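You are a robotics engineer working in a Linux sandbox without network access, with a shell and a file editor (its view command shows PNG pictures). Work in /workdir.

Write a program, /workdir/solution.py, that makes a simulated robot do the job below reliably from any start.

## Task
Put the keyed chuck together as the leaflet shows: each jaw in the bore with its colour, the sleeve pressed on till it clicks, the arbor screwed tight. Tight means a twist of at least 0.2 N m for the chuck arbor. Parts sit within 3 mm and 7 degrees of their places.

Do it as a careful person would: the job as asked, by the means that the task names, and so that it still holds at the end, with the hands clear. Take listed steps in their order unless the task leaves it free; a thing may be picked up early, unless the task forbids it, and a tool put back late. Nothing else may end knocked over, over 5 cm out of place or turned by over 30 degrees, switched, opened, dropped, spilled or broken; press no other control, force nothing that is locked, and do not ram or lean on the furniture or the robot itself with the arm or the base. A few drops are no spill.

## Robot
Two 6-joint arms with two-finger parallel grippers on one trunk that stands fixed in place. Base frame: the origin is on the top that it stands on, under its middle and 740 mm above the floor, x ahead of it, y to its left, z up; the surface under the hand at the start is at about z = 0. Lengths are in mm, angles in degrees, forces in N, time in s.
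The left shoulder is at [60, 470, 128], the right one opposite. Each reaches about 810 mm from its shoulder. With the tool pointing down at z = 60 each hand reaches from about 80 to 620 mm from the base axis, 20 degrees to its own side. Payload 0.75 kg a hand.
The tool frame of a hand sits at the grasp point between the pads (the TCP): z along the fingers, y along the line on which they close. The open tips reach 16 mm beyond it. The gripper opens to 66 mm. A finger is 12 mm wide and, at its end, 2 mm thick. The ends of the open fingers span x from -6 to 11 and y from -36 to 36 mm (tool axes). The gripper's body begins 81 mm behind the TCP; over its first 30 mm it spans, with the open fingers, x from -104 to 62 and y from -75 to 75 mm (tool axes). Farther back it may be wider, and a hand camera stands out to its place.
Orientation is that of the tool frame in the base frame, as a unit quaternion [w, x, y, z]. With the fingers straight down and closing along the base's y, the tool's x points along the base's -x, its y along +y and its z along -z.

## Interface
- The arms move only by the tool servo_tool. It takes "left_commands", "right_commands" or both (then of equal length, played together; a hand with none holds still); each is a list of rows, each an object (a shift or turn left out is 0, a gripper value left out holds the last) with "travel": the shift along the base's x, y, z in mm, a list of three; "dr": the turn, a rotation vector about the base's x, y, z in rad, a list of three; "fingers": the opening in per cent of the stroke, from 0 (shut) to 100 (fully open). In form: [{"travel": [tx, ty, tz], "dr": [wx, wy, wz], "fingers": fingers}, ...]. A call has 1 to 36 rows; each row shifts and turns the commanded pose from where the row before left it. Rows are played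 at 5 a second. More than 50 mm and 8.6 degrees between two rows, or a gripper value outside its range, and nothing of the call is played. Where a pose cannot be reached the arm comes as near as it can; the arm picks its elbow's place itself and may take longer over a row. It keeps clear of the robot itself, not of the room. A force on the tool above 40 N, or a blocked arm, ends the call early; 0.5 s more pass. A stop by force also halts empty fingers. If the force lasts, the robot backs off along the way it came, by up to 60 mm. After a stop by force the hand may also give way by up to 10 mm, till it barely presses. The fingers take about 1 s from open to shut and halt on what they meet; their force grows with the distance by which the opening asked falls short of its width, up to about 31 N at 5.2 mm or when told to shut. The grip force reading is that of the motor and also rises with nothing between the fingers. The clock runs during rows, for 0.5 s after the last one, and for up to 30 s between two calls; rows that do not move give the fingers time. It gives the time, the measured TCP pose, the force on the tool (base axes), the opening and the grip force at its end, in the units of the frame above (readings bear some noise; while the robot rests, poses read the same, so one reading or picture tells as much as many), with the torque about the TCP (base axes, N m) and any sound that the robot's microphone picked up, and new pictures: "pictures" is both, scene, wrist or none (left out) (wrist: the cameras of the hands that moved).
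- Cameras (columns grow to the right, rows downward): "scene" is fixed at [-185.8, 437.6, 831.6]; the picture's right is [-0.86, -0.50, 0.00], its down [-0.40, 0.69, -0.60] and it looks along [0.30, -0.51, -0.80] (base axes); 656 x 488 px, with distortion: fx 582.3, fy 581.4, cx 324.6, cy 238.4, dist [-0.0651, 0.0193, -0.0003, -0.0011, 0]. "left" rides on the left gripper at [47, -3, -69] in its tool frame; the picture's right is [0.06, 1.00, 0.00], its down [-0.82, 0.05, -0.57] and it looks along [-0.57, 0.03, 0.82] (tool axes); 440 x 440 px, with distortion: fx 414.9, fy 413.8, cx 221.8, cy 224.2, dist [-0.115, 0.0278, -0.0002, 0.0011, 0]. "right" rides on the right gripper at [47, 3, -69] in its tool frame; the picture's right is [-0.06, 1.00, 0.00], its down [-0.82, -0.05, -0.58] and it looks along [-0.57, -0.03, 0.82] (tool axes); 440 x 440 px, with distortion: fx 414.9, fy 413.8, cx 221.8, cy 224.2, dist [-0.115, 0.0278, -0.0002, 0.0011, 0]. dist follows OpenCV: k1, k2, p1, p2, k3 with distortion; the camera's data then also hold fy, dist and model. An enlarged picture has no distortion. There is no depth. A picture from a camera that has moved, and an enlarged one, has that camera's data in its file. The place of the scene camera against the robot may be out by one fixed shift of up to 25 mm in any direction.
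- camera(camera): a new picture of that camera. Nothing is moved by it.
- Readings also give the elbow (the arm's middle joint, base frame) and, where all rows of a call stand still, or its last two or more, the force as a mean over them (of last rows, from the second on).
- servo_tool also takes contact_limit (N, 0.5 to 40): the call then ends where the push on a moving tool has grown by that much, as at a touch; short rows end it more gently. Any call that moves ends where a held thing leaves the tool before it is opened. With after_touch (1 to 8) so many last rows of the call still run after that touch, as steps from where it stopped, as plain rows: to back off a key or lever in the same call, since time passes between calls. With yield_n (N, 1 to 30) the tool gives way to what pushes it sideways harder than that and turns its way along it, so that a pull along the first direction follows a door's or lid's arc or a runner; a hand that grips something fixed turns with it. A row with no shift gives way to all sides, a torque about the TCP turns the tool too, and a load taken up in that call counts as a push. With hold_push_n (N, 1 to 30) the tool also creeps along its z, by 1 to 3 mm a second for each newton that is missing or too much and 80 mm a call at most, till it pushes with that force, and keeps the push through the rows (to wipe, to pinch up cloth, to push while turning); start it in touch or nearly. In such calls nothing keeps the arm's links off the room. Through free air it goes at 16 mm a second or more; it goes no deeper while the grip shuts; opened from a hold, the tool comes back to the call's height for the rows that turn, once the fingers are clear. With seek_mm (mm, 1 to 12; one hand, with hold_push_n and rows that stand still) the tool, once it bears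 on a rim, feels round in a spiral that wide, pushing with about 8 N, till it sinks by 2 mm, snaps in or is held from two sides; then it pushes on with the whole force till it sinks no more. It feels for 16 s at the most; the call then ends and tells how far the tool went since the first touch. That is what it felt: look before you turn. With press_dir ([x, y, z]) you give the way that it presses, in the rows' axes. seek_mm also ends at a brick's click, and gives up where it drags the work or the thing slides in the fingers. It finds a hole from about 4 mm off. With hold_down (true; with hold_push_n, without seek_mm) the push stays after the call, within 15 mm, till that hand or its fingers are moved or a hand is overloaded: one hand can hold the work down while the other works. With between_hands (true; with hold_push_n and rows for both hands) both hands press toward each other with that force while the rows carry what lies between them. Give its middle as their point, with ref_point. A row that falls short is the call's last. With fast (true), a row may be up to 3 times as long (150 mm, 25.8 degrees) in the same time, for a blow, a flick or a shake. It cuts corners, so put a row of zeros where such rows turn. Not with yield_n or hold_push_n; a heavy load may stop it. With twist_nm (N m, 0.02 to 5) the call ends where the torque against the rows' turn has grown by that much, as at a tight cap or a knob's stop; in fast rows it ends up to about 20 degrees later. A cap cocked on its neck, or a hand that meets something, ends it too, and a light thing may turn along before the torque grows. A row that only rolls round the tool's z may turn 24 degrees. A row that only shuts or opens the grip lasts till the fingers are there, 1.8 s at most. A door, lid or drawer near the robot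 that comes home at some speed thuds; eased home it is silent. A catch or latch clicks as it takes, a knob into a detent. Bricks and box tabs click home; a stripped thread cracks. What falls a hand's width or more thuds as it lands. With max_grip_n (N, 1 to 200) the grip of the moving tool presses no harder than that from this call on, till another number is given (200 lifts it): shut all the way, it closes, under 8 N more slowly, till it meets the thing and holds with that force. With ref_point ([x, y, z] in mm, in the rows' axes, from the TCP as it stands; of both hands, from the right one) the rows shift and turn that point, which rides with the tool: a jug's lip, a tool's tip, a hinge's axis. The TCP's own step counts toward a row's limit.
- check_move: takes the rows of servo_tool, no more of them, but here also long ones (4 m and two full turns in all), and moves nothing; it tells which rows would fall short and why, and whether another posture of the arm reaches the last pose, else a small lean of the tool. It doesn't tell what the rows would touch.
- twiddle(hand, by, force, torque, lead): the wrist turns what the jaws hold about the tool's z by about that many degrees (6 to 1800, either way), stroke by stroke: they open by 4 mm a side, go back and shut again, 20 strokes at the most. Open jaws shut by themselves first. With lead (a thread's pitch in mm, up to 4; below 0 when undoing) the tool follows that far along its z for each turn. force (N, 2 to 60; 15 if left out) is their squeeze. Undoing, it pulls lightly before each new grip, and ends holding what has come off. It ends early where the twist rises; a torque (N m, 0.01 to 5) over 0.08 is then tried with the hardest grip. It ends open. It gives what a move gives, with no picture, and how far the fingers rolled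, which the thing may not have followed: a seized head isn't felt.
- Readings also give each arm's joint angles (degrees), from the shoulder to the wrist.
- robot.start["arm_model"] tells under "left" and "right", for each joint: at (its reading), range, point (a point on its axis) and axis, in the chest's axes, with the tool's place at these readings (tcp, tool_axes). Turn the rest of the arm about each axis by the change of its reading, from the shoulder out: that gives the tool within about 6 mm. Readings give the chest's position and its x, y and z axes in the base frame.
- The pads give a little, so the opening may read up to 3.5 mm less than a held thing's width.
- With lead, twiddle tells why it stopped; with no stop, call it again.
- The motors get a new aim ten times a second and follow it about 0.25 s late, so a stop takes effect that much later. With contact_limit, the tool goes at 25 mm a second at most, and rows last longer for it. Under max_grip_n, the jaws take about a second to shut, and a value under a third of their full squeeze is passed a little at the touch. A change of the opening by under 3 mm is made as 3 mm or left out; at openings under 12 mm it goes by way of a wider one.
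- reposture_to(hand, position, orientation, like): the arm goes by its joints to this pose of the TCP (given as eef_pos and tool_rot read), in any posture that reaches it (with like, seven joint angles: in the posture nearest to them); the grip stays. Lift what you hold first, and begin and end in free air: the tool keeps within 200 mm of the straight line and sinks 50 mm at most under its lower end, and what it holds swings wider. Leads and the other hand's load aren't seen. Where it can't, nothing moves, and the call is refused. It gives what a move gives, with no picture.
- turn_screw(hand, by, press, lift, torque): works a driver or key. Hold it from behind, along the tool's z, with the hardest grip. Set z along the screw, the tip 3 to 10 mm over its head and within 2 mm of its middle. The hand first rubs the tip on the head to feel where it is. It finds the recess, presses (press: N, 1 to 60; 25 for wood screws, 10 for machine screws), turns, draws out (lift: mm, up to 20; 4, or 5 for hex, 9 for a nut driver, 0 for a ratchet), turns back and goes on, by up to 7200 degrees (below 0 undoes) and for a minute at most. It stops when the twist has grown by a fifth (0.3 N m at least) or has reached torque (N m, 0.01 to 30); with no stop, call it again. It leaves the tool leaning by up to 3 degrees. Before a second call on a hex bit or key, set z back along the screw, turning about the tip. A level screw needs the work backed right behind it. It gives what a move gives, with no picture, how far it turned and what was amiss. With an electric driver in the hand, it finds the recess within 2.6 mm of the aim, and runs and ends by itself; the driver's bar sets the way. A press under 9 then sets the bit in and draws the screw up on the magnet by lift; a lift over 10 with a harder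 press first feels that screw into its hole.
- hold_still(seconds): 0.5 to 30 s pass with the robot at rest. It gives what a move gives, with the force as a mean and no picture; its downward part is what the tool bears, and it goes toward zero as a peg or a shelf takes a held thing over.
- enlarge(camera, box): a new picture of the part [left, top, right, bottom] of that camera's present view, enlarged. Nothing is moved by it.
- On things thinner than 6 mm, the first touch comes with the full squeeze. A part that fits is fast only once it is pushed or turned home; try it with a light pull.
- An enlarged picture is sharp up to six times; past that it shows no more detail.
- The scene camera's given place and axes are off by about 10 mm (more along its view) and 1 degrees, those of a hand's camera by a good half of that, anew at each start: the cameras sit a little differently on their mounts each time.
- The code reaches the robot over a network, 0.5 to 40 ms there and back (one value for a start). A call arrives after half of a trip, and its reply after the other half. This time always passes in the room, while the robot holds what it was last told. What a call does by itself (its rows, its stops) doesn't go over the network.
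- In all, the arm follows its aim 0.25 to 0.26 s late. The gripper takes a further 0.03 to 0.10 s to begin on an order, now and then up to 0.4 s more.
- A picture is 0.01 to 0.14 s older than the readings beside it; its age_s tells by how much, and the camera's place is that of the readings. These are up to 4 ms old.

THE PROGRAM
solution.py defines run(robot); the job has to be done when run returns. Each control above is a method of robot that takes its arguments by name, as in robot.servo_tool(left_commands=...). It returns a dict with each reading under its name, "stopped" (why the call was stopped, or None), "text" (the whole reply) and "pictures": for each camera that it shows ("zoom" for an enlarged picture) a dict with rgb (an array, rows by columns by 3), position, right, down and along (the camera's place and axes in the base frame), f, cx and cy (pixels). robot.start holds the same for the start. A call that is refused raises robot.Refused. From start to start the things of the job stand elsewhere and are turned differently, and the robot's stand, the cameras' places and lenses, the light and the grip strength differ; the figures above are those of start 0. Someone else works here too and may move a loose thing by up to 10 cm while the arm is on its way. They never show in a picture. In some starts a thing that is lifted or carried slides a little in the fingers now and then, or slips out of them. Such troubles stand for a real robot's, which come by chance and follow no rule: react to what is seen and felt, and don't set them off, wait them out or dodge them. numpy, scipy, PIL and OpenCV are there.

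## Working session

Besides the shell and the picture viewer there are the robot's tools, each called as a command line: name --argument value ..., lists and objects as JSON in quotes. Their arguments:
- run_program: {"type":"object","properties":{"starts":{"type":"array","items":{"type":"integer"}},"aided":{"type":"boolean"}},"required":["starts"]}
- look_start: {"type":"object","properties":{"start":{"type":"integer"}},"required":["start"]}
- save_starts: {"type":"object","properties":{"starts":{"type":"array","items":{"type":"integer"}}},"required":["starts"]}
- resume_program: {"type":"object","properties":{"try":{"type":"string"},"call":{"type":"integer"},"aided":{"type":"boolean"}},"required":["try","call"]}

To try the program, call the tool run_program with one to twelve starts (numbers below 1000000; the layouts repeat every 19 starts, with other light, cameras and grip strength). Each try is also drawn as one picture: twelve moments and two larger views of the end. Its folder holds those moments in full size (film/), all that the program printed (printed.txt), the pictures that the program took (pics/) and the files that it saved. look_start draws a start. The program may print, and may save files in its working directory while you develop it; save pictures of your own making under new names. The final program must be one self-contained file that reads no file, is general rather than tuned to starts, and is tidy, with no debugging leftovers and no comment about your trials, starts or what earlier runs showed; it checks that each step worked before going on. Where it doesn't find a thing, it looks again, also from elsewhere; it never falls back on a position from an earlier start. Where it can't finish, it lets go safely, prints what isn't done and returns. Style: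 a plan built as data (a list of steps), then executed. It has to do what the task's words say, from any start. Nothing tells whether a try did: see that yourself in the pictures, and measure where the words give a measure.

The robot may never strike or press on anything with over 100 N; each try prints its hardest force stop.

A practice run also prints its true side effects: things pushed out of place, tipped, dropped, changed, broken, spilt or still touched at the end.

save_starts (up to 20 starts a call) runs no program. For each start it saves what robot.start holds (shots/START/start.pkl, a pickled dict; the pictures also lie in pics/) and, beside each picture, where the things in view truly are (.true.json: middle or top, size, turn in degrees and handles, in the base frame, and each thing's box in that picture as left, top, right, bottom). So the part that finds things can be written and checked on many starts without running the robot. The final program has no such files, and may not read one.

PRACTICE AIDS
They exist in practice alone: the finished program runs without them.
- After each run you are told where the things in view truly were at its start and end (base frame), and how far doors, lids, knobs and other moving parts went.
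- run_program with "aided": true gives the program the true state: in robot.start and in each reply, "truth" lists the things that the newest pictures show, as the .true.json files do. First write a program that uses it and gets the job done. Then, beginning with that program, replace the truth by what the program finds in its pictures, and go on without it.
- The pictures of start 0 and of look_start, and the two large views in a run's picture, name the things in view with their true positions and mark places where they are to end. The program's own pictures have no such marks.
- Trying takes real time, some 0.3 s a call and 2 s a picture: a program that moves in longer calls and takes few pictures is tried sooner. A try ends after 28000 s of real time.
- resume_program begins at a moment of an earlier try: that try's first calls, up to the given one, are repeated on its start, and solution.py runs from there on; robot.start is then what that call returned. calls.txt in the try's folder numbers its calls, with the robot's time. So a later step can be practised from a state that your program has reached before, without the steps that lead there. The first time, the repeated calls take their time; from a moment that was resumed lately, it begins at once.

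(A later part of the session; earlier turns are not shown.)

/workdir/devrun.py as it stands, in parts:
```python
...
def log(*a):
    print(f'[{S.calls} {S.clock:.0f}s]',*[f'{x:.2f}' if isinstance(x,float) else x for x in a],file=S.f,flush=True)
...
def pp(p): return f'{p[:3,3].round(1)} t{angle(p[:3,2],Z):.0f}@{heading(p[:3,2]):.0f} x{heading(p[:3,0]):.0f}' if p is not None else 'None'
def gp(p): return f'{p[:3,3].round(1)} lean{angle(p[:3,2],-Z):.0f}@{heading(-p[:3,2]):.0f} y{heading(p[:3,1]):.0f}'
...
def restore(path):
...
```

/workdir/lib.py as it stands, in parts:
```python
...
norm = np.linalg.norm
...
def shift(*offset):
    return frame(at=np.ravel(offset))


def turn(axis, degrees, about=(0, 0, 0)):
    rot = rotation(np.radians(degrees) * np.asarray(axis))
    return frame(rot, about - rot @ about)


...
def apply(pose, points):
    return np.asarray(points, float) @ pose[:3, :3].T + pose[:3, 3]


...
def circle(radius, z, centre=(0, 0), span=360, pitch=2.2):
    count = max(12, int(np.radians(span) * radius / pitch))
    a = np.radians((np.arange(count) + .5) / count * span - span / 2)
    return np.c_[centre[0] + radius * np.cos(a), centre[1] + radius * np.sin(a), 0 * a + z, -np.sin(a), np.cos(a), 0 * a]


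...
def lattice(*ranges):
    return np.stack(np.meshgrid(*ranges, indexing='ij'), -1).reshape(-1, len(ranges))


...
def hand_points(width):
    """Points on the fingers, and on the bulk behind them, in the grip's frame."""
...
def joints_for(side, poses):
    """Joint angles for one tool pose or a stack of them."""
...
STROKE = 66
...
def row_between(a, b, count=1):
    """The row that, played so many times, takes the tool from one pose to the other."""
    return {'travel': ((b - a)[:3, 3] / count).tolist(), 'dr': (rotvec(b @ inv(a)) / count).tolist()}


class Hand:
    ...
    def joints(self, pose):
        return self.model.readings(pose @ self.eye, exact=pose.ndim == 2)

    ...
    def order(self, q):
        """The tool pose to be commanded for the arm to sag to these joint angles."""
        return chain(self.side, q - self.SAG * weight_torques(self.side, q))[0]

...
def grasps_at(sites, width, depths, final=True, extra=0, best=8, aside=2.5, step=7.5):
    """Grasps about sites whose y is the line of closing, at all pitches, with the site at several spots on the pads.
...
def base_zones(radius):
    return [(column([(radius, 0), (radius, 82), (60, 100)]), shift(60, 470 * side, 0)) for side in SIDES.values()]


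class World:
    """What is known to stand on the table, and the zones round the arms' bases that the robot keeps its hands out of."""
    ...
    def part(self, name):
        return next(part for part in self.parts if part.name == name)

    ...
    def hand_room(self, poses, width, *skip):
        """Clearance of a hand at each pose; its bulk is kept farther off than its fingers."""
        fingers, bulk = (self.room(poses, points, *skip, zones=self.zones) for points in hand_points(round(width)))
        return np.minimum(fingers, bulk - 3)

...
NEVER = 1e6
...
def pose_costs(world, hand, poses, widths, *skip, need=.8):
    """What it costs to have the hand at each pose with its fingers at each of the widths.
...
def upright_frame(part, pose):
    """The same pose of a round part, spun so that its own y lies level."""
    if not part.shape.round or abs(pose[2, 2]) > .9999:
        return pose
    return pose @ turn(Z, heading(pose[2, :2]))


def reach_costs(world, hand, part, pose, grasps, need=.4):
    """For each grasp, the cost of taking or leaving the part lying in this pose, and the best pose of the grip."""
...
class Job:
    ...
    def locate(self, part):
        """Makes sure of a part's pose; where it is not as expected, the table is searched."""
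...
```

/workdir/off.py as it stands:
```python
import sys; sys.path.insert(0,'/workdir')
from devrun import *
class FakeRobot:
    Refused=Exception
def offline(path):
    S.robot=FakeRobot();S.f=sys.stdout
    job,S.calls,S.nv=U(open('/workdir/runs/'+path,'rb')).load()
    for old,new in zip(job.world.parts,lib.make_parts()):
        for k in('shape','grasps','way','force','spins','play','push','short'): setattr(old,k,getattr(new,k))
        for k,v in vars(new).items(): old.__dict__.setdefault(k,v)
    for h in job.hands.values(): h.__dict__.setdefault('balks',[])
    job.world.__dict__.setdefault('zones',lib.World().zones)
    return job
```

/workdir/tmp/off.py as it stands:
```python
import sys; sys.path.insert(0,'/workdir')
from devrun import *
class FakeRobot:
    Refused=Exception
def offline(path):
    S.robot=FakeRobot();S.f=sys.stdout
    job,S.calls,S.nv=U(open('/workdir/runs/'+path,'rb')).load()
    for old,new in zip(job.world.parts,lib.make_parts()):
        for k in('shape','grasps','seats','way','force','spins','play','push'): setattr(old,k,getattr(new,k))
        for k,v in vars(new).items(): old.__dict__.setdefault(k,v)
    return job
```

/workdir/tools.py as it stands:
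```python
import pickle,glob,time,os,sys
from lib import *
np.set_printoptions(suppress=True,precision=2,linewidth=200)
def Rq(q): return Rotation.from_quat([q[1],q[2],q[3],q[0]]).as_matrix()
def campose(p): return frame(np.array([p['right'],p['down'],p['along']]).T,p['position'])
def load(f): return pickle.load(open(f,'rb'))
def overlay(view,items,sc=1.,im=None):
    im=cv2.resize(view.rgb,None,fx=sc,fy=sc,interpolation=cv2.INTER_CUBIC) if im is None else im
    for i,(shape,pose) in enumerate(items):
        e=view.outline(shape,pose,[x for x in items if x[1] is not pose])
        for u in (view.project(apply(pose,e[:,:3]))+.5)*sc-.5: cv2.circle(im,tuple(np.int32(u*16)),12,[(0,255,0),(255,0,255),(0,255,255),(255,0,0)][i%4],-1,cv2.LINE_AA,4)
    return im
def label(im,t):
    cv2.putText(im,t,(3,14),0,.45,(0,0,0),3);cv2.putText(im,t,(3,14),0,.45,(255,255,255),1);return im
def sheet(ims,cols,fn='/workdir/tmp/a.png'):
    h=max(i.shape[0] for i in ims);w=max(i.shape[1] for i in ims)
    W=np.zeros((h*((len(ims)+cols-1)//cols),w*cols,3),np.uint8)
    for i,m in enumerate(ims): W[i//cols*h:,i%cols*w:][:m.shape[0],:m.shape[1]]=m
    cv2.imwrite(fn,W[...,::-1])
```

```bash
cd /workdir; cat > an55.py <<'E'
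from off import *
from lib import *
job=offline('057_start64/ck_422.pkl');w=job.world;h=job.hands['right'];h.balks=[]
p=w.part('arbor');print(pp(p.pose), apply(p.pose,66*Z))
for need,radius in ((0,113),(0,104),(0,95),(0,86),(-2.5,113),(-2.5,104),(-2.5,95),(-2.5,86)):
    w.zones=base_zones(radius)
    c,g=reach_costs(w,h,p,p.pose,p.grasps,need)
    ks=[k for k in np.argsort(c) if c[k]<NEVER/9]
    print(need,radius,len(ks))
    for k in ks[:6]:
        print('   ',round(c[k],1),gp(g[k]),p.grasps[k].width,p.grasps[k].site,h.joints(g[k]).round(), 'r',round(norm(g[k][:2,3]-(60,-470))))
out=pickle.load(open('runs/058_start64/chk.pkl','rb'))
ok=[o for o in out if 'fall short' not in o[3]]
print(len(out),len(ok))
for P,q,d,t in sorted(ok,key=lambda o:norm(o[0][:2,3]-(60,-351)))[:25]:
    print(gp(P),q.round(),np.round(d), 'r',round(norm(P[:2,3]-(60,-470))))
E
python an55.py
```

```text
[  89.5 -359.1   18.7] t101@167 x-178 [  26.27 -344.88    6.3 ]
0 113 0
0 104 0
0 95 4
    5.0 [  70.5 -347.9   26.5] lean31@51 y71 26 [ 0.  0. 22.] [ 68.  -6. 148.  11.  68.  82.] r 123
    5.2 [  70.5 -347.9   26.5] lean31@51 y-109 26 [ 0.  0. 22.] [ 70.  -6. 148.  12.  68. -96.] r 123
    5.3 [  72.2 -348.6   26.5] lean34@38 y71 26 [ 0.  0. 22.] [ 61.  -5. 148.  15.  68.  74.] r 122
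    5.3 [  72.2 -348.6   26.5] lean34@38 y-109 26 [ 0.  0. 22.] [  63.   -5.  148.   16.   69. -104.] r 122
0 86 5
    4.7 [  70.5 -347.9   26.5] lean31@51 y71 26 [ 0.  0. 22.] [ 68.  -6. 148.  11.  68.  82.] r 123
    4.8 [  70.5 -347.9   26.5] lean31@51 y-109 26 [ 0.  0. 22.] [ 70.  -6. 148.  12.  68. -96.] r 123
    5.1 [  72.2 -348.6   26.5] lean34@38 y71 26 [ 0.  0. 22.] [ 61.  -5. 148.  15.  68.  74.] r 122
    5.1 [  72.2 -348.6   26.5] lean34@38 y-109 26 [ 0.  0. 22.] [  63.   -5.  148.   16.   69. -104.] r 122
    7.0 [  73.5 -349.1   26.2] lean30@66 y71 26 [ 0.  0. 22.] [ 74.  -6. 147.   6.  68.  89.] r 122
-2.5 113 0
-2.5 104 0
-2.5 95 44
    5.0 [  70.5 -347.9   26.5] lean31@51 y71 26 [ 0.  0. 22.] [ 68.  -6. 148.  11.  68.  82.] r 123
    5.2 [  70.5 -347.9   26.5] lean31@51 y-109 26 [ 0.  0. 22.] [ 70.  -6. 148.  12.  68. -96.] r 123
    5.3 [  72.2 -348.6   26.5] lean34@38 y71 26 [ 0.  0. 22.] [ 61.  -5. 148.  15.  68.  74.] r 122
    5.3 [  72.2 -348.6   26.5] lean34@38 y-109 26 [ 0.  0. 22.] [  63.   -5.  148.   16.   69. -104.] r 122
    6.0 [  73.8 -349.3   26.2] lean38@28 y-109 26 [ 0.  0. 22.] [  56.   -3.  148.   20.   70. -112.] r 121
    6.2 [  72.8 -348.9   26.2] lean31@51 y71 26 [ 0.  0. 22.] [ 67.  -6. 148.  10.  68.  82.] r 122
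-2.5 86 49
    4.7 [  70.5 -347.9   26.5] lean31@51 y71 26 [ 0.  0. 22.] [ 68.  -6. 148.  11.  68.  82.] r 123
    4.8 [  70.5 -347.9   26.5] lean31@51 y-109 26 [ 0.  0. 22.] [ 70.  -6. 148.  12.  68. -96.] r 123
    5.1 [  72.2 -348.6   26.5] lean34@38 y71 26 [ 0.  0. 22.] [ 61.  -5. 148.  15.  68.  74.] r 122
    5.1 [  72.2 -348.6   26.5] lean34@38 y-109 26 [ 0.  0. 22.] [  63.   -5.  148.   16.   69. -104.] r 122
    5.4 [  72.8 -348.9   26.2] lean31@51 y71 26 [ 0.  0. 22.] [ 67.  -6. 148.  10.  68.  82.] r 122
    5.4 [  72.8 -348.9   26.2] lean31@51 y-109 26 [ 0.  0. 22.] [ 69.  -6. 148.  12.  68. -97.] r 122
900 556
[  71.6 -338.    42. ] lean41@38 y176 [ 62.  -1. 143.  16.  77. -41.] [17. 40.] r 133
[  70.9 -335.5   68.6] lean33@4 y103 [ 50. -19. 150.  24.  75.  23.] [32.  4.] r 135
[  77.7 -340.    62.8] lean28@14 y119 [ 55. -20. 149.  18.  73.  15.] [28. 20.] r 131
[  59.6 -330.2   46.1] lean32@44 y-168 [ 71.  -7. 144.  14.  73. -44.] [25. 40.] r 140
[  77.7 -336.1   32.8] lean29@22 y18 [ 58. -10. 149.  18.  67. 118.] [17. 17.] r 135
[  84.8 -351.8   25.7] lean40@18 y159 [ 47.  -1. 148.  19.  71. -42.] [ 4. 20.] r 121
[  71.6 -327.9   34.3] lean32@-18 y173 [ 44. -18. 158.  33.  61. -59.] [26.  6.] r 143
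[  67.9 -326.2   23.9] lean48@19 y114 [ 52.   6. 144.  25.  74.   9.] [18. 41.] r 144
[  70.8 -327.1   20.8] lean44@45 y-130 [ 66.   8. 139.  14.  75. -82.] [18. 50.] r 143
[  73.3 -327.6   28.3] lean46@45 y-110 [ 65.   8. 138.  14.  78. -97.] [16. 50.] r 143
[  65.1 -324.2   63.9] lean27@30 y54 [ 67. -16. 145.  16.  73.  97.] [39. 21.] r 146
[  89.3 -350.8   58.4] lean29@62 y39 [ 70. -12. 144.   4.  77. 116.] [23. 19.] r 123
[  50.7 -322.3   39.7] lean38@38 y115 [ 68.  -2. 143.  19.  74.  36.] [22. 39.] r 148
[  63.1 -320.6   44. ] lean43@-1 y165 [ 46.  -6. 150.  32.  71. -53.] [31. 24.] r 149
[  59.  -320.    45.4] lean18@18 y-152 [ 71. -21. 151.  16.  62. -55.] [31. 31.] r 150
[  72.4 -322.5   19.8] lean38@47 y10 [ 68.   4. 141.  13.  72. 134.] [30. 45.] r 148
[  74.2 -323.4   34. ] lean26@19 y-10 [ 61. -12. 149.  19.  64. 147.] [33. -4.] r 147
[  90.4 -342.5   39.7] lean47@70 y-143 [ 73.   7. 136.   2.  83. -64.] [21. 50.] r 131
[  67.9 -320.3   56.9] lean12@23 y88 [ 74. -25. 150.  11.  63.  71.] [28. 14.] r 150
[  81.4 -327.5   23.2] lean23@21 y-136 [ 61. -12. 151.  17.  60. -82.] [19. 16.] r 144
[  67.  -320.    15.1] lean48@29 y157 [ 58.  11. 140.  22.  74. -35.] [31. 49.] r 150
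[  70.  -320.6   65.7] lean38@47 y-9 [ 69.  -3. 137.  13.  82. 155.] [33. 43.] r 150
[  91.9 -346.4   21.7] lean32@18 y177 [ 50.  -6. 150.  18.  66. -52.] [13. 22.] r 128
[  32.2 -334.6   58.1] lean44@33 y-160 [ 68.  -5. 145.  23.  79. -58.] [27. 34.] r 138
[  80.5 -325.9   64.2] lean8@-28 y133 [ 71. -35. 154.   9.  60.  24.] [31. 17.] r 146
```

```bash
cd /workdir; cp solution.py tmp/res3.py; cat > solution.py <<'E'
import sys; sys.path.insert(0,'/workdir')
from devrun import *
from lib import *
@guard
def run(robot):
    job=restore('057_start64/ck_422.pkl');w=job.world;h=job.hands['right'];h.balks=[]
    p=w.part('arbor');job.locate(p);log(pp(p.pose))
    w.zones=base_zones(86)
    gs=p.grasps+[g for g in grasps_at([shift(0,0,54),shift(0,0,60)],12,(11,13.5),False,2,aside=0,step=12)]
    res=[]
    for g in gs:
        spun=upright_frame(p,p.pose)@p.spins
        grips=spun@g.pose
        c=pose_costs(w,h,grips,(g.width+6,g.width),p,need=-2.5)
        for k in np.flatnonzero((c<NEVER/9)&(np.abs(grips[:,2,1])<.75)): res.append((c[k],g,grips[k]))
    log(len(res))
    res.sort(key=lambda r:r[0])
    out=[]
    for c,g,P in res[:400]:
        r=[]
        for wd in (g.width+13,g.width+6):
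            behind=h.joints(P@shift(0,0,-30))
            poses=[h.order(q) for q in (h.q,(h.q+behind)/2,behind,h.joints(P))]
            rows=[{**row_between(a,b),'fingers':100*wd/STROKE} for a,b in zip(poses,poses[1:])]
            r.append(robot.r.check_move(right_commands=rows)['text'])
        out.append((c,g.width,g.site,P,r))
    pickle.dump(out,open('chk.pkl','wb'))
E
```

```text
(no output)
```

resume_program --try "057_start64" --call 422 --aided true

```text
start 64: the program ran to its end; ended at 923 s after 298 calls; force stops 0; side effects: none; picture: runs/060_start64/film.png
truly, at the start (base frame, mm): chuck body on its stand middle [130.0, 24.0, 50.0], turned 117.0 degrees; red chuck jaw middle [137.0, 316.0, 36.0], turned -62.0 degrees; yellow chuck jaw middle [163.0, 267.0, 36.0], turned -62.0 degrees; blue chuck jaw middle [188.0, 219.0, 36.0], turned -62.0 degrees; split nut half middle [131.0, 149.0, 13.0], turned -5.0 degrees; split nut half middle [83.0, 190.0, 14.0], turned 117.0 degrees; back ring middle [95.0, -231.0, 20.0], turned -81.0 degrees; knurled sleeve middle [160.0, -126.0, 28.0], turned 6.0 degrees; chuck arbor middle [10.0, -201.0, 12.0], turned 176.0 degrees; chuck leaflet middle [403.0, 36.0, 133.0], turned -97.0 degrees; sleeve board middle [127.0, -177.0, 13.0], turned -81.0 degrees; jaw board middle [123.0, 246.0, 16.0], turned -62.0 degrees
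truly, at the end (base frame, mm): chuck body on its stand middle [130.0, 24.0, 50.0], turned 117.0 degrees; back ring middle [130.0, 24.0, 99.0], turned -132.0 degrees; knurled sleeve middle [130.0, 24.0, 76.0], turned 24.0 degrees; chuck arbor middle [60.0, -351.0, 12.0], turned -84.0 degrees; sleeve board middle [127.0, -177.0, 13.0], turned -81.0 degrees; jaw board middle [123.0, 246.0, 16.0], turned -62.0 degrees; chuck leaflet middle [403.0, 36.0, 133.0], turned -97.0 degrees
```

```bash
cd /workdir; tail -4 runs/060_start64/out.txt | cut -c1-200; cat > an56.py <<'E'
from off import *
from lib import *
out=pickle.load(open('runs/060_start64/chk.pkl','rb'))
print(len(out),[sum('fall short' not in o[4][i] for o in out) for i in (0,1)])
import collections
print(collections.Counter((tuple(o[2]),re.sub(r'short by.*','',o[4][1].split('\n')[0])[-70:]) for o in out))
for c,wd,site,P,r in [o for o in out if 'fall short' not in o[4][1]][:20]:
    print(round(c,1),wd,site,gp(P),['fall short' not in x for x in r], 'r',round(norm(P[:2,3]-(60,-470))))
for c,wd,site,P,r in [o for o in out if o[2][2]>50][:12]:
    print(round(c,1),wd,site,gp(P),joints_for(-1,P).round(),r[1][25:120], 'r',round(norm(P[:2,3]-(60,-470))))
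E
python an56.py
```

```text
[426 913s]    found ARBOR 0.70 [  58. -352.   13.] t101;
[426 913s] [  89.5 -359.2   18.9] t101@167 x-169
[426 913s] 147
[426 913s] end real 45.98 cpu 5.53
147 [0, 0]
Counter({((np.float64(0.0), np.float64(0.0), np.float64(22.0)), "uld fall short: row 2, 3 (row 2: the arm would meet the robot's body; "): 117, ((np.float64(0.0), np.float64(0.0), np.float64(22.0)), " would fall short: row 3 (row 3: the arm would meet the robot's body; "): 14, ((np.float64(0.0), np.float64(0.0), np.float64(54.0)), "uld fall short: row 2, 3 (row 2: the arm would meet the robot's body; "): 8, ((np.float64(0.0), np.float64(0.0), np.float64(60.0)), "uld fall short: row 2, 3 (row 2: the arm would meet the robot's body; "): 4, ((np.float64(0.0), np.float64(0.0), np.float64(54.0)), " would fall short: row 3 (row 3: the arm would meet the robot's body; "): 2, ((np.float64(0.0), np.float64(0.0), np.float64(60.0)), " would fall short: row 3 (row 3: the arm would meet the robot's body; "): 2})
3.9 12 [ 0.  0. 54.] [  43.6 -342.9   19.9] lean34@39 y71 [ 70.  -4. 149.  19.  66.  81.] rt: row 2, 3 (row 2: the arm would meet the robot's body; short by 14.0 mm and 4.0 degrees; no  r 128
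4.2 12 [ 0.  0. 54.] [  43.6 -342.9   19.9] lean34@39 y-109 [ 70.  -4. 149.  19.  66. -99.] rt: row 2, 3 (row 2: the arm would meet the robot's body; short by 5.0 mm and 21.0 degrees; no  r 128
5.2 12 [ 0.  0. 54.] [  45.9 -344.2   18.9] lean41@22 y71 [ 59.  -1. 151.  25.  67.  68.] rt: row 2, 3 (row 2: the arm would meet the robot's body; short by 19.0 mm and 5.0 degrees; no  r 127
5.2 12 [ 0.  0. 54.] [  45.9 -344.2   18.9] lean41@22 y-109 [  59.   -1.  151.   25.   67. -112.] rt: row 2, 3 (row 2: the arm would meet the robot's body; short by 7.0 mm and 28.0 degrees; no  r 127
5.5 12 [ 0.  0. 54.] [  44.2 -341.3   18.7] lean42@44 y68 [ 70.   4. 145.  18.  71.  85.] rt: row 3 (row 3: the arm would meet the robot's body; short by 29.0 mm and 0.0 degrees; no cle r 130
5.8 12 [ 0.  0. 54.] [  44.2 -341.3   18.7] lean42@44 y-112 [ 70.   4. 145.  18.  71. -95.] rt: row 3 (row 3: the arm would meet the robot's body; short by 31.0 mm and 3.0 degrees; no cle r 130
6.3 12 [ 0.  0. 60.] [  37.9 -341.6   18.7] lean34@39 y71 [ 72.  -4. 150.  20.  65.  82.] rt: row 2, 3 (row 2: the arm would meet the robot's body; short by 14.0 mm and 4.0 degrees; no  r 130
7.0 12 [ 0.  0. 60.] [  37.9 -341.6   18.7] lean34@39 y-109 [ 72.  -4. 150.  20.  65. -98.] rt: row 2, 3 (row 2: the arm would meet the robot's body; short by 4.0 mm and 19.0 degrees; no  r 130
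7.0 12 [ 0.  0. 54.] [  46.4 -342.9   17.9] lean47@28 y68 [ 60.   5. 147.  24.  71.  75.] rt: row 2, 3 (row 2: the arm would meet the robot's body; short by 7.0 mm and 2.0 degrees; no c r 128
7.0 12 [ 0.  0. 54.] [  46.4 -342.9   17.9] lean47@28 y-112 [  60.    5.  147.   24.   71. -105.] rt: row 2, 3 (row 2: the arm would meet the robot's body; short by 2.0 mm and 9.0 degrees; no c r 128
7.8 12 [ 0.  0. 60.] [  40.2 -343.    17.7] lean41@22 y71 [ 60.  -1. 151.  26.  66.  69.] rt: row 2, 3 (row 2: the arm would meet the robot's body; short by 20.0 mm and 5.0 degrees; no  r 129
7.8 12 [ 0.  0. 60.] [  40.2 -343.    17.7] lean41@22 y-109 [  60.   -1.  151.   26.   66. -111.] rt: row 2, 3 (row 2: the arm would meet the robot's body; short by 6.0 mm and 27.0 degrees; no  r 129
```

```bash
cd /workdir; cp tmp/res3.py solution.py
```

```text
(no output)
```

resume_program --try "057_start74" --call 276 --aided true

```text
start 74: the program ran to its end; ended at 1418 s after 323 calls; force stops 0; side effects: none; picture: runs/061_start74/film.png
truly, at the start (base frame, mm): chuck body on its stand middle [139.0, -25.0, 50.0], turned -43.0 degrees; red chuck jaw middle [129.0, 236.0, 36.0], turned -96.0 degrees; yellow chuck jaw middle [123.0, 181.0, 36.0], turned -96.0 degrees; blue chuck jaw middle [117.0, 127.0, 36.0], turned -96.0 degrees; split nut half middle [-4.0, 255.0, 14.0], turned -151.0 degrees; split nut half middle [173.0, 292.0, 5.0], turned -102.0 degrees; back ring middle [75.0, -302.0, 20.0], turned -76.0 degrees; knurled sleeve middle [106.0, -207.0, 28.0], turned 134.0 degrees; chuck arbor middle [151.0, -358.0, 13.0], turned -14.0 degrees; chuck leaflet middle [356.0, -94.0, 133.0], turned -95.0 degrees; sleeve board middle [102.0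, -246.0, 13.0], turned -76.0 degrees
truly, at the end (base frame, mm): chuck body on its stand middle [125.0, -52.0, 50.0], turned -46.0 degrees; red chuck jaw middle [134.0, -43.0, 56.0], turned -9.0 degrees; blue chuck jaw middle [128.0, -64.0, 56.0], turned -157.0 degrees; split nut half middle [116.0, -44.0, 67.0], turned 136.0 degrees; split nut half middle [134.0, -60.0, 67.0], turned -43.0 degrees; back ring middle [125.0, -51.0, 99.0], turned -81.0 degrees; knurled sleeve middle [125.0, -52.0, 76.0], turned -177.0 degrees; chuck arbor middle [125.0, -52.0, 120.0], turned 25.0 degrees; sleeve board middle [102.0, -245.0, 13.0], turned -76.0 degrees; jaw board middle [78.0, 185.0, 16.0], turned -96.0 degrees; chuck leaflet middle [356.0, -94.0, 133.0], turned -95.0 degrees
arbor: the right arm was stopped: out of reach
arbor: the right arm was stopped: out of reach
arbor: no free way for the right arm
arbor: the right arm was stopped: out of reach
arbor: the right arm was stopped: out of reach
the chuck is assembled
```

resume_program --try "057_start74" --call 433 --aided true

```text
start 74: the program ran to its end; ended at 2092 s after 466 calls; force stops 0; side effects: none; picture: runs/062_start74/film.png
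truly, at the start (base frame, mm): chuck body on its stand middle [139.0, -25.0, 50.0], turned -43.0 degrees; red chuck jaw middle [129.0, 236.0, 36.0], turned -96.0 degrees; yellow chuck jaw middle [123.0, 181.0, 36.0], turned -96.0 degrees; blue chuck jaw middle [117.0, 127.0, 36.0], turned -96.0 degrees; split nut half middle [-4.0, 255.0, 14.0], turned -151.0 degrees; split nut half middle [173.0, 292.0, 5.0], turned -102.0 degrees; back ring middle [75.0, -302.0, 20.0], turned -76.0 degrees; knurled sleeve middle [106.0, -207.0, 28.0], turned 134.0 degrees; chuck arbor middle [151.0, -358.0, 13.0], turned -14.0 degrees; chuck leaflet middle [356.0, -94.0, 133.0], turned -95.0 degrees; sleeve board middle [102.0, -246.0, 13.0], turned -76.0 degrees
truly, at the end (base frame, mm): chuck body on its stand middle [125.0, -51.0, 50.0], turned -46.0 degrees; split nut half middle [116.0, -42.0, 67.0], turned 132.0 degrees; back ring middle [125.0, -52.0, 99.0], turned -104.0 degrees; knurled sleeve middle [125.0, -51.0, 76.0], turned -148.0 degrees; chuck arbor middle [125.0, -51.0, 120.0], turned -36.0 degrees; sleeve board middle [102.0, -245.0, 13.0], turned -76.0 degrees; jaw board middle [78.0, 185.0, 16.0], turned -96.0 degrees; chuck leaflet middle [379.0, -91.0, 133.0], turned -89.0 degrees
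second nut half: the second nut half is not on the chuck
second nut half: the right arm was stopped: stopped in row 8 (right hand): the held thing left the tool; the commanded pose is now the measured one
arbor: the right arm was stopped: out of reach
arbor: the right arm was stopped: out of reach
arbor: no free way for the right arm
the chuck is assembled
```

```bash
cd /workdir; W=330 ./s 061 "STEP\|TROUBLE\|MOVE\|!!\|orbit\|NUT" | head -50
```

```text
== runs/061_start74
1:[276 0s] STEP closing of the nut real224
87:[280 639s]    NUT 45.00 2.15 0.25
89:[280 639s]    orbit left [133.  -43.2  76. ] lean50@79 y169 .. [139.1 -47.2  76. ] lean50@34 y124
178:[294 672s]    NUT -0.09 0.44 1.07
179:[294 672s] STEP sleeve real259
186:[299 689s]    MOVE 1.1 right [ 112.3 -211.8   43.2] lean22@-65 y25 w 55 rest None from [ 110.9 -208.6    8.9] t0@60 x-5
291:[326 737s] STEP click of the sleeve real306
300:[340 760s]   !!  heard: snap
316:[347 770s] STEP back ring real327
323:[351 778s]    MOVE 3.7 right [  82.9 -302.6   34.3] lean23@9 y99 w 32 rest None from [  79.6 -303.1   17. ] t0@24 x-1
424:[384 832s] STEP arbor real369
432:[388 842s]    MOVE 8.0 right [ 151.6 -356.5   24.4] lean33@1 y-105 w 26 rest None from [ 123.1 -350.9   13.4] t91@-15 x-94
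436:[393 854s]   !!  right hand out of reach, approached as far as the arm can: row 3 (row 3: the arm would meet the robot's body; short by 4.0 mm and 0.0 degrees)
437:[393 854s] TROUBLE the right arm was stopped: out of reach
439:[395 856s] STEP arbor real383
446:[400 868s]    MOVE 10.2 right [ 153.2 -359.1   22.5] lean45@-15 y-105 w 26 rest None from [ 122.7 -351.    13. ] t90@-15 x-103
450:[407 885s]   !!  right hand out of reach, approached as far as the arm can: row 2 (row 2: the arm would meet the robot's body; short by 3.0 mm and 0.0 degrees)
451:[407 885s] TROUBLE the right arm was stopped: out of reach
453:[409 886s] STEP arbor real399
460:[414 896s]    MOVE 10.9 right [ 153.2 -359.2   22.3] lean47@-16 y74 w 26 rest None from [ 122.5 -350.7   13.8] t92@-16 x-90
462:[414 896s] TROUBLE no free way for the right arm
464:[416 921s] STEP arbor real433
471:[420 930s]    MOVE 13.3 right [ 165.  -360.3   23.7] lean12@43 y75 w 12 rest [ 111.4 -206.5   21.8] t90@30 x-150 from [ 122.7 -351.    13.2] t90@-15 x-103
473:[421 943s]   !!  right hand out of reach, approached as far as the arm can: row 11 (row 11: the arm would meet the robot's body; short by 10.0 mm and 0.0 degrees)
474:[421 943s] TROUBLE the right arm was stopped: out of reach
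476:[423 945s] STEP arbor real454
483:[427 955s]    MOVE 13.5 right [ 172.6 -364.2   23.3] lean18@-15 y75 w 12 rest [ 111.4 -206.5   21.8] t90@30 x-150 from [ 122.9 -351.    13.1] t90@-15 x-104
485:[428 970s]   !!  right hand out of reach, approached as far as the arm can: row 15 (row 15: the arm would meet the robot's body; short by 8.0 mm and 0.0 degrees)
486:[428 970s] TROUBLE the right arm was stopped: out of reach
488:[430 971s] STEP arbor real475
495:[434 982s]    MOVE 13.5 right [ 146.2 -349.1   34.6] lean20@75 y165 w 16 rest [ 111.4 -206.5   21.8] t90@30 x-150 from [ 122.9 -351.    13.1] t90@-15 x-104
536:[455 1034s]    MOVE 3.1 right [ 131.7 -188.7   27.6] lean46@29 y-61 w 26 rest None from [ 107.6 -202.3   22.2] t91@29 x-60
640:[485 1096s] STEP tightening of the arbor real560
658:[489 1105s]    orbit right [135.3 -50.  126.2] lean35@34 y124 .. [132.3 -57.9 126.2] lean35@-76 y14
709:[582 1389s]   !! stopped in row 3 (right hand): the torque grew by the amount asked; the commanded pose is now the measured one
713:[589 1398s]   !! stopped in row 3 (right hand): the torque grew by the amount asked; the commanded pose is now the measured one
```

```bash
cd /workdir; W=260 ./s 062 "STEP\|TROUBLE\|MOVE\|!!\|orbit\|NUT" | head -60
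```

```text
== runs/062_start74
1:[433 0s] STEP second nut half real100
16:[438 992s]    MOVE 23.2 left [254.2 263.   35.1] lean12@-4 y88 w 10 rest [220.   35.   24.5] t90@-90 x-90 from [274.1 257.2  24.5] t90@88 x176
65:[460 1064s]    MOVE 20.3 right [215.8  26.2  35.7] lean23@-102 y0 w 49 rest None from [216.7  34.7  24.4] t90@-90 x0
199:[494 1153s] TROUBLE the second nut half is not on the chuck
201:[496 1156s] STEP second nut half real222
218:[519 1198s]    MOVE 33.0 right [86.2 32.8 17.8] lean41@15 y-84 w 3.80 rest [ 140.8 -306.2    9. ] t0@-147 x150 from [82.5  8.1 -0.2] t0@139 x171
253:[534 1251s]   !!  the right forearm leant on something, up to 5 N
255:[535 1252s]   !!  the right forearm leant on something, up to 4 N
269:[547 1273s]    MOVE 7.1 right [ 141.7 -306.3   28.2] lean22@-28 y62 w 49 rest None from [ 141.5 -306.1    8.9] t0@169 x152
275:[555 1297s]   !! stopped in row 8 (right hand): the held thing left the tool; the commanded pose is now the measured one
276:[555 1297s] TROUBLE the right arm was stopped: stopped in row 8 (right hand): the held thing left the tool; the commanded pose is now the measured one
278:[557 1298s] STEP second nut half real303
296:[586 1346s]    MOVE 12.3 right [ 145.2 -312.2   27.5] lean22@-24 y-114 w 49 rest None from [ 143.9 -311.8    9. ] t0@161 x150
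431:[616 1400s] STEP closing of the nut real368
517:[620 1410s]    NUT 0.00 4.20 -0.39
519:[620 1410s]    orbit right [137.1 -48.3  78.2] lean35@39 y129 .. [137.1 -48.3  78.2] lean35@39 y129
607:[633 1438s]    NUT -2.04 0.00 -0.16
608:[633 1438s] STEP sleeve real396
615:[637 1451s]    MOVE 1.1 right [ 113.1 -211.3   43.3] lean22@-66 y24 w 55 rest None from [ 111.6 -208.2    9. ] t0@44 x-6
720:[666 1508s] STEP click of the sleeve real440
729:[678 1528s]   !!  heard: snap
745:[685 1537s] STEP back ring real455
752:[689 1546s]    MOVE 4.2 right [  83.  -301.7   34.3] lean23@22 y112 w 32 rest None from [  79.8 -302.9   17. ] t0@13 x2
853:[722 1600s] STEP arbor real491
861:[726 1610s]    MOVE 8.0 right [ 151.7 -356.9   24.4] lean33@1 y-105 w 26 rest None from [ 123.1 -351.3   13.6] t91@-15 x4
865:[731 1622s]   !!  right hand out of reach, approached as far as the arm can: row 3 (row 3: the arm would meet the robot's body; short by 3.0 mm and 0.0 degrees)
866:[731 1622s] TROUBLE the right arm was stopped: out of reach
868:[733 1624s] STEP arbor real502
875:[738 1636s]    MOVE 10.2 right [ 153.7 -359.2   22.3] lean45@-15 y-105 w 26 rest None from [ 123.1 -351.2   12.9] t90@-15 x26
879:[744 1653s]   !!  right hand out of reach, approached as far as the arm can: row 2 (row 2: the arm would meet the robot's body; short by 4.0 mm and 0.0 degrees)
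880:[744 1653s] TROUBLE the right arm was stopped: out of reach
882:[746 1654s] STEP arbor real514
889:[751 1667s]    MOVE 11.6 right [ 153.7 -359.4   18.8] lean45@-15 y75 w 26 rest None from [ 123.2 -351.4   12.8] t90@-15 x-26
891:[751 1667s] TROUBLE no free way for the right arm
893:[753 1683s] STEP arbor real537
901:[757 1692s]    MOVE 12.5 right [ 153.1 -355.    23.6] lean30@23 y-105 w 26 rest None from [ 123.4 -351.    13.3] t91@-15 x64
1005:[788 1760s] STEP tightening of the arbor real589
1023:[792 1769s]    orbit right [135.7 -50.1 126.3] lean35@34 y124 .. [132.7 -58.  126.3] lean35@-76 y14
1072:[884 2063s]   !! stopped in row 17 (right hand): the torque grew by the amount asked; the commanded pose is now the measured one
1076:[889 2071s]   !! stopped in row 3 (right hand): the torque grew by the amount asked; the commanded pose is now the measured one
```

```bash
cd /workdir; grep -n "def hand_points" -A28 src/b_shapes.py; cat an54.py | head -40; cat > an57.py <<'E'
from off import *
from lib import *
w=World()
def prof(P,wd):
    pts=np.vstack([apply(P,p) for p in hand_points(wd)])
    r=norm(pts[:,:2]-(60,-470),axis=1)
    return [int(r[(pts[:,2]>=a)&(pts[:,2]<b)].min(initial=999)) for a,b in ((-20,30),(30,60),(60,90),(90,120),(120,150),(150,180),(180,220),(220,300))]
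for run in('061_start74','062_start74'):
    for s in pickle.load(open(f'runs/{run}/sends.pkl','rb')):
        if not s['ok'] and s['who']!='stroke' and s['h']=='right':
            P=s['P'];print(s['call'],s['who'],gp(P),s['q'].round(),prof(P,39),'zone',w.hand_room(P[None],39).round())
E
python an57.py
```

```text
233:def hand_points(width):
234-    """Points on the fingers, and on the bulk behind them, in the grip's frame."""
235-    fingers = []
236-    for side, depth in itertools.product((1, -1), (0, 3, 6, 10, 14, 19, 25, 32, 40, 50, 62, 75)):
237-        corners = finger_corners(width, depth, side) + np.outer([0, 1, 0, 1], side * Y) * max(0, 1.5 - depth / 4)
238-        fingers += [corners[:2] + share * (corners[2:] - corners[:2]) for share in np.linspace(0, 1, 3 + depth // 16)]
239-    bulk = [Block(-32, 30, -77, 77, -112, -72), Block(30, 66, -14, 14, -95, -62), Block(-110, -32, -30, 30, -150, -98),
240-            Block(-38, 38, -38, 38, -230, -112)]
241-    return np.vstack(fingers), np.vstack([block.points(24) for block in bulk])
242-
243-
244-TIP = 16
245-BODY, HALF, SLEEVE, RING, ARBOR = body_shape(), half_shape(), sleeve_shape(), ring_shape(), arbor_shape()
246-LEAFLET = leaflet_shape()
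247-JAW_BOARD = board_shape((-70, 70, 30, 60, 0, 31), [])
248-SLEEVE_BOARD = board_shape((-5, 25, 30, 60, 0, 25), [(10, 45)], [Block(40, 56, -48, -32, 0, 16.5), Block(43, 53, -45, -35, 0, 22)])
from off import *
from lib import *
import time
print([len(p.grasps) for p in make_parts()], sum(g.width==12 for g in make_parts()[-1].grasps))
job=offline('057_start74/ck_433.pkl');w=job.world;p=w.part('second nut half')
for h in job.hands.values(): h.balks=[]
t=time.time();m=best_move(w,job.hands.values(),p);print(time.time()-t,m.cost,m.hand.name,gp(m.grip),m.grasp.width,[pp(r) for r in m.rests])
for i in range(3):
    if m.rests is None: break
    p.pose=m.rests[0];m=best_move(w,job.hands.values(),p);print(time.time()-t,m.cost,m.hand.name,gp(m.grip),m.grasp.width,m.rests and [pp(r) for r in m.rests])
393 pick [ 147. -348.   39.] lean34@-5 y-107 [  29.   -5.  145.   20.   71. -143.] [125, 122, 120, 107, 97, 115, 133, 143] zone [7.]
407 pick [ 156.  -350.3   38.3] lean47@-20 y-108 [  17.    3.  143.   27.   76. -163.] [129, 124, 122, 106, 117, 126, 119, 154] zone [9.]
421 go [ 165.6 -352.2   74. ] lean13@26 y73 [ 43. -21. 144.   4.  70.  59.] [999, 170, 129, 124, 121, 93, 97, 142] zone [17.]
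428 go [ 179.4 -360.3   67.1] lean20@-23 y73 [ 24. -19. 145.  16.  69.  33.] [999, 138, 131, 124, 99, 104, 122, 139] zone [17.]
555 pick [ 138.2 -305.1   52.2] lean26@-33 y59 [ 38. -17. 149.  28.  60.  52.] [999, 149, 138, 103, 103, 102, 141, 143] zone [16.]
731 pick [ 145.5 -347.5   37.3] lean34@-5 y-107 [  30.   -5.  145.   20.   70. -142.] [124, 122, 119, 106, 96, 114, 133, 144] zone [7.]
744 pick [ 156.5 -351.2   38.4] lean47@-20 y-108 [  16.    4.  143.   27.   76. -163.] [129, 124, 122, 107, 118, 126, 119, 154] zone [9.]
```

```bash
cd /workdir; sed -n 1,75p src/d_model.py; cat > an58.py <<'E'
from off import *
from lib import *
out=pickle.load(open('runs/058_start64/chk.pkl','rb'))
import collections
print(collections.Counter(re.sub(r'short by.*','',o[3].split('\n')[0])[-90:] for o in out))
print([o[3] for o in out if 'fall' in o[3]][:3])
E
python an58.py
```

```text
# ---------------------------------------------------------------- the arms' kinematics and their calibration

SIDES = {'left': 1, 'right': -1}
UPPER_ARM, FOREARM, HAND = np.array([60., 0, 300]), 300., 199.7
JOINT_LOW, JOINT_HIGH = np.array([-30, -95, 28, -100, 15, -165]), np.array([74.5, 66, 160, 100, 121, 165])
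MASSES = [(1, 1., (15, 0, 190)), (2, .5, (0, 0, 100)), (2, .5, (0, 0, 260)), (4, .4, (0, 0, 40)), (5, .7, (-10, 0, 110))]


def shoulder(side):
    return np.array([60., 470 * side, 128])


def chain(side, q):
    """The tool pose at these joint angles, with each joint's frame and axis."""
    axes = [-side * Z, Y, Y, -side * Z, Y, -side * Z]
    links = [shoulder(side), (0, 0, 0), UPPER_ARM, Z * FOREARM, (0, 0, 0), (0, 0, 0)]
    frames, pose = [], np.eye(4)
    for axis, link, value in zip(axes, links, q):
        pose = pose @ frame(rotation(np.radians(value) * axis), link)
        frames.append(pose)
    return pose @ shift(Z * HAND), np.array(frames), np.array([f[:3, :3] @ axis for f, axis in zip(frames, axes)])


def joints_for(side, poses):
    """Joint angles for one tool pose or a stack of them."""
    wrist = poses[..., :3, 3] - HAND * poses[..., :3, 2] - shoulder(side)
    swing, span, upper = np.arctan2(wrist[..., 1], wrist[..., 0]), norm(wrist, axis=-1), norm(UPPER_ARM)
    lean = np.arccos(wrist[..., 2] / span)
    first, second = (np.arccos(np.clip((a * a + span * span - b * b) / (2 * a * span), -1, 1)) for a, b in ((upper, FOREARM), (FOREARM, upper)))
    first, second = lean - first - np.arctan2(*UPPER_ARM[::2]), lean + second
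    c, s, cf, sf = np.cos(swing), np.sin(swing), np.cos(second), np.sin(second)
    forearm = np.stack([np.stack(row, -1) for row in ((c * cf, s * cf, -sf), (-s, c, 0 * c), (c * sf, s * sf, cf))], -2)
    m = forearm @ poses[..., :3, :3]
    twist, roll = np.arctan2(m[..., 1, 2], m[..., 0, 2]), np.arctan2(m[..., 2, 1], -m[..., 2, 0])
    return np.degrees(np.stack([-side * swing, first, second - first, -side * twist, np.arccos(m[..., 2, 2]), -side * roll], -1))


def joint_margin(q):
    return np.minimum(q - JOINT_LOW, JOINT_HIGH - q).min(-1)


def weight_torques(side, q):
    """The torque of the arm's own weight on each joint, in N m."""
    _, frames, axes = chain(side, q)
    torques = np.zeros(6)
    for link, mass, place in MASSES:
        levers = apply(frames[link], place) - frames[:link + 1, :3, 3]
        torques[:link + 1] += (np.cross(levers, -Z * mass * 9.81e-3) * axes[:link + 1]).sum(1)
    return torques


def twists(pose, axes, points):
    """Steps of a pose, in its own frame, per degree about each of the axes."""
    return np.radians(np.c_[axes @ pose[:3, :3], np.cross(axes, pose[:3, 3] - points) @ pose[:3, :3]]).T


class ArmModel:
    """Where an arm's camera truly is for given joint readings.

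    Its 30 numbers, six of each: joint offsets, joint gains, sag per N m, the base's error and the camera mount's error.
    """
    SPREAD = np.array([[3] * 6, [.6] * 6, [.01, .1, .15, .6, .5, .3], [.2, .2, .2, 1.5, 1.5, 1.5], [.6, .6, .6, 5, 5, 5]]).ravel()
    MIDDLE, SCALE = np.array([62, 10, 90, 20, 88, 20]), np.r_[[np.radians(1)] * 3, 1, 1, 1]

    def __init__(self, side, mount):
        self.side, self.mount, self.errors = side, mount, np.zeros((5, 6))

    def causes(self, q):
        return np.array([np.ones(6), np.radians(q - self.MIDDLE), weight_torques(self.side, q) - (0, 7, 4.8, 0, 0, 0)])

    def base(self):
        return shift(shoulder(self.side)) @ motion(self.errors[3] * self.SCALE) @ shift(-shoulder(self.side))

Counter({'every row is in reach': 556, "right hand would fall short: row 3 (row 3: the arm would meet the robot's body; ": 336, "right hand would fall short: row 2, 3 (row 2: the arm would meet the robot's body; ": 8})
["right hand would fall short: row 3 (row 3: the arm would meet the robot's body; short by 44.0 mm and 0.0 degrees; no clear posture reaches the last pose from here; it does with the tool turned by [-11.0, 4.0, 10.0] degrees about the base axes)", "right hand would fall short: row 3 (row 3: the arm would meet the robot's body; short by 18.0 mm and 0.0 degrees; no clear posture reaches the last pose from here)", "right hand would fall short: row 3 (row 3: the arm would meet the robot's body; short by 63.0 mm and 0.0 degrees; no clear posture reaches the last pose from here)"]
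```

```bash
cd /workdir; cat > an58.py <<'E'
from off import *
from lib import *
import cv2
out=pickle.load(open('runs/058_start64/chk.pkl','rb'))
HP=np.vstack(hand_points(30))
bands=((-20,30),(30,60),(60,90),(90,120),(120,150),(150,190))
img=np.full((2*330,6*330,3),255,np.uint8)
fails=[(s['P'],s['q']) for run in('061_start74',) for s in pickle.load(open(f'runs/{run}/sends.pkl','rb')) if not s['ok'] and s['who']!='stroke' and s['h']=='right']
def draw(P,q,col):
    pts=apply(P,HP)-(60,-470,0)
    for row,R in enumerate((np.eye(4),turn(Z,-q[0]))):
        p=apply(R,pts)
        for i,(a,b) in enumerate(bands):
            for x,y,z in p[(p[:,2]>=a)&(p[:,2]<b)]:
                u,v=int(x+120),int(200-y)
                if 0<=u<330 and 0<=v<330: cv2.circle(img,(i*330+u,row*330+v),1,col,-1)
for P,q,d,t in out:
    if 'fall' not in t: draw(P,q,(150,200,150))
for (P,q),c in zip(fails,((0,0,255),(255,0,0),(0,0,0),(255,0,255))): draw(P,q,c)
for row in(0,1):
    for i in range(6):
        for r in (66,104): cv2.circle(img,(i*330+120,row*330+200),r,(0,0,0),1)
cv2.imwrite('tmp/a.png',img)
E
python an58.py
```

```text
(no output)
```

View /workdir/tmp/a.png

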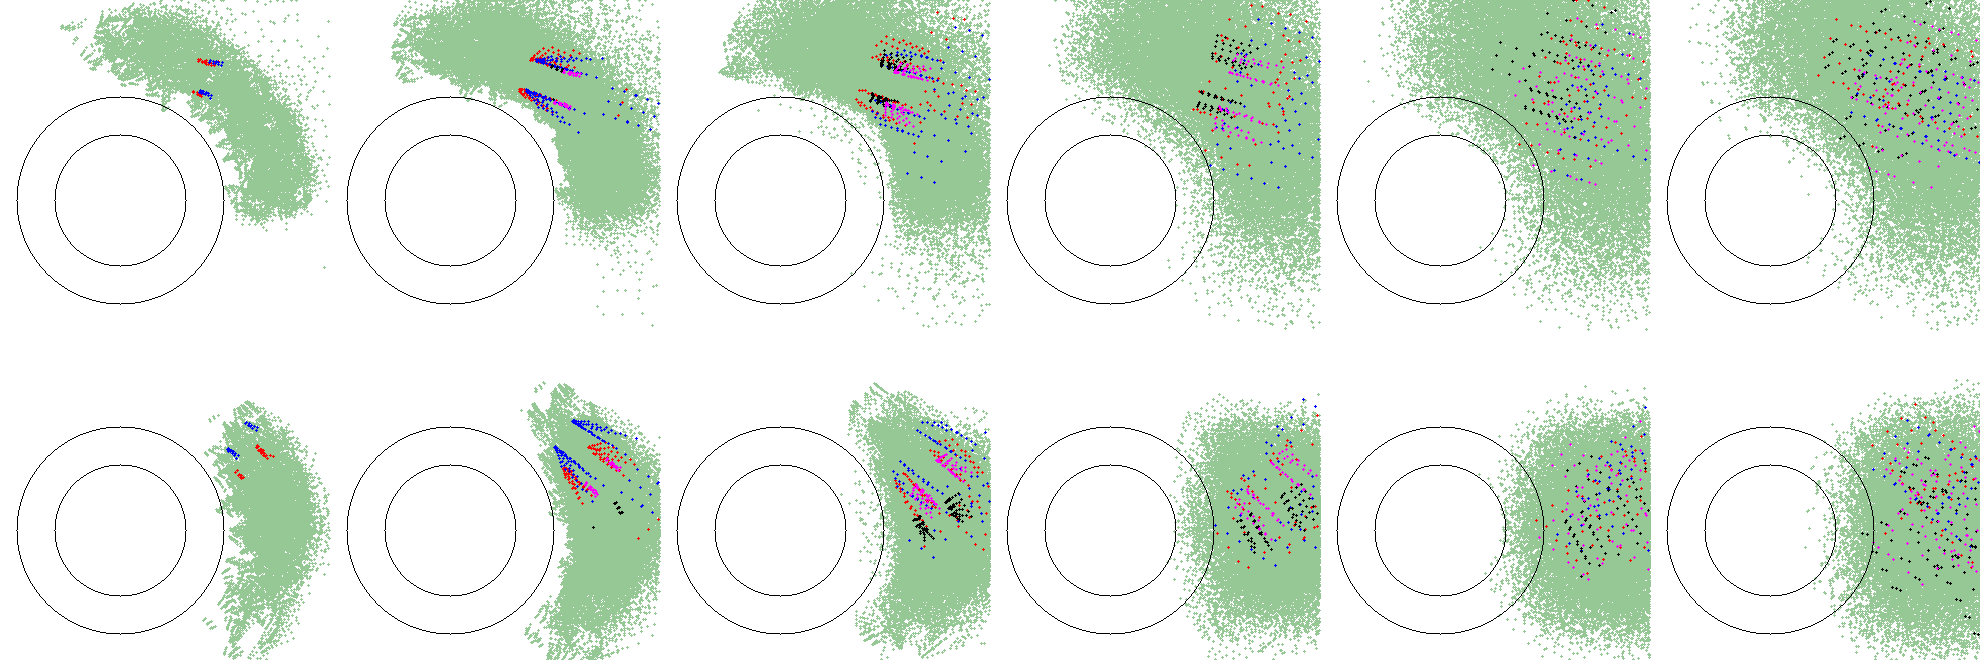

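```bash
cd /workdir; cat > an59.py <<'E'
from off import *
from lib import *
out=pickle.load(open('runs/058_start64/chk.pkl','rb'))
P=np.array([o[0] for o in out]);bad=np.array(['fall' in o[3] for o in out])
fails=np.array([s['P'] for run in('061_start74',) for s in pickle.load(open(f'runs/{run}/sends.pkl','rb')) if not s['ok'] and s['who']!='stroke' and s['h']=='right'])
pts=lattice(np.arange(-100,81,10),np.arange(-80,81,10),np.arange(-150,21,10)).astype(float)
def W(P): return (pts@np.swapaxes(P[:,:3,:3],1,2)+P[:,None,:3,3]-(60,-470,0)).astype(np.float32)
A,F=W(P),W(fails)
left=bad.copy()
for it in range(6):
    best=(0,)
    for h in range(-40,200,10):
        d=norm(A-np.float32((0,0,h)),axis=2);thr=d[~bad].min(0);cov=(d[left]<thr).sum(0);k=cov.argmax()
        if cov[k]>best[0]: best=(cov[k],pts[k],h,thr[k],d[:,k]<thr[k],norm(F[:,k]-(0,0,h),axis=1)-thr[k])
    if not best[0]: break
    left&=~best[4];print(best[:4],best[5].round(),left.sum())
E
python an59.py
```

```text
(np.int64(136), array([  0., -10., -40.]), 60, np.float32(135.85281)) [36. 38. 31. 30.] 208
(np.int64(77), array([  0.,  20., -30.]), 50, np.float32(131.6705)) [10. 13. 57. 58.] 131
(np.int64(23), array([  0., -20., -50.]), 40, np.float32(141.88107)) [46. 47. 32. 29.] 108
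(np.int64(14), array([ 0.,  0., 20.]), 50, np.float32(113.355835)) [34. 38. 41. 46.] 94
(np.int64(9), array([   0.,  -20., -150.]), 20, np.float32(202.57744)) [59. 56. 64. 54.] 85
(np.int64(9), array([  0., -40.,  10.]), 30, np.float32(99.43798)) [86. 90. 29. 31.] 76
```

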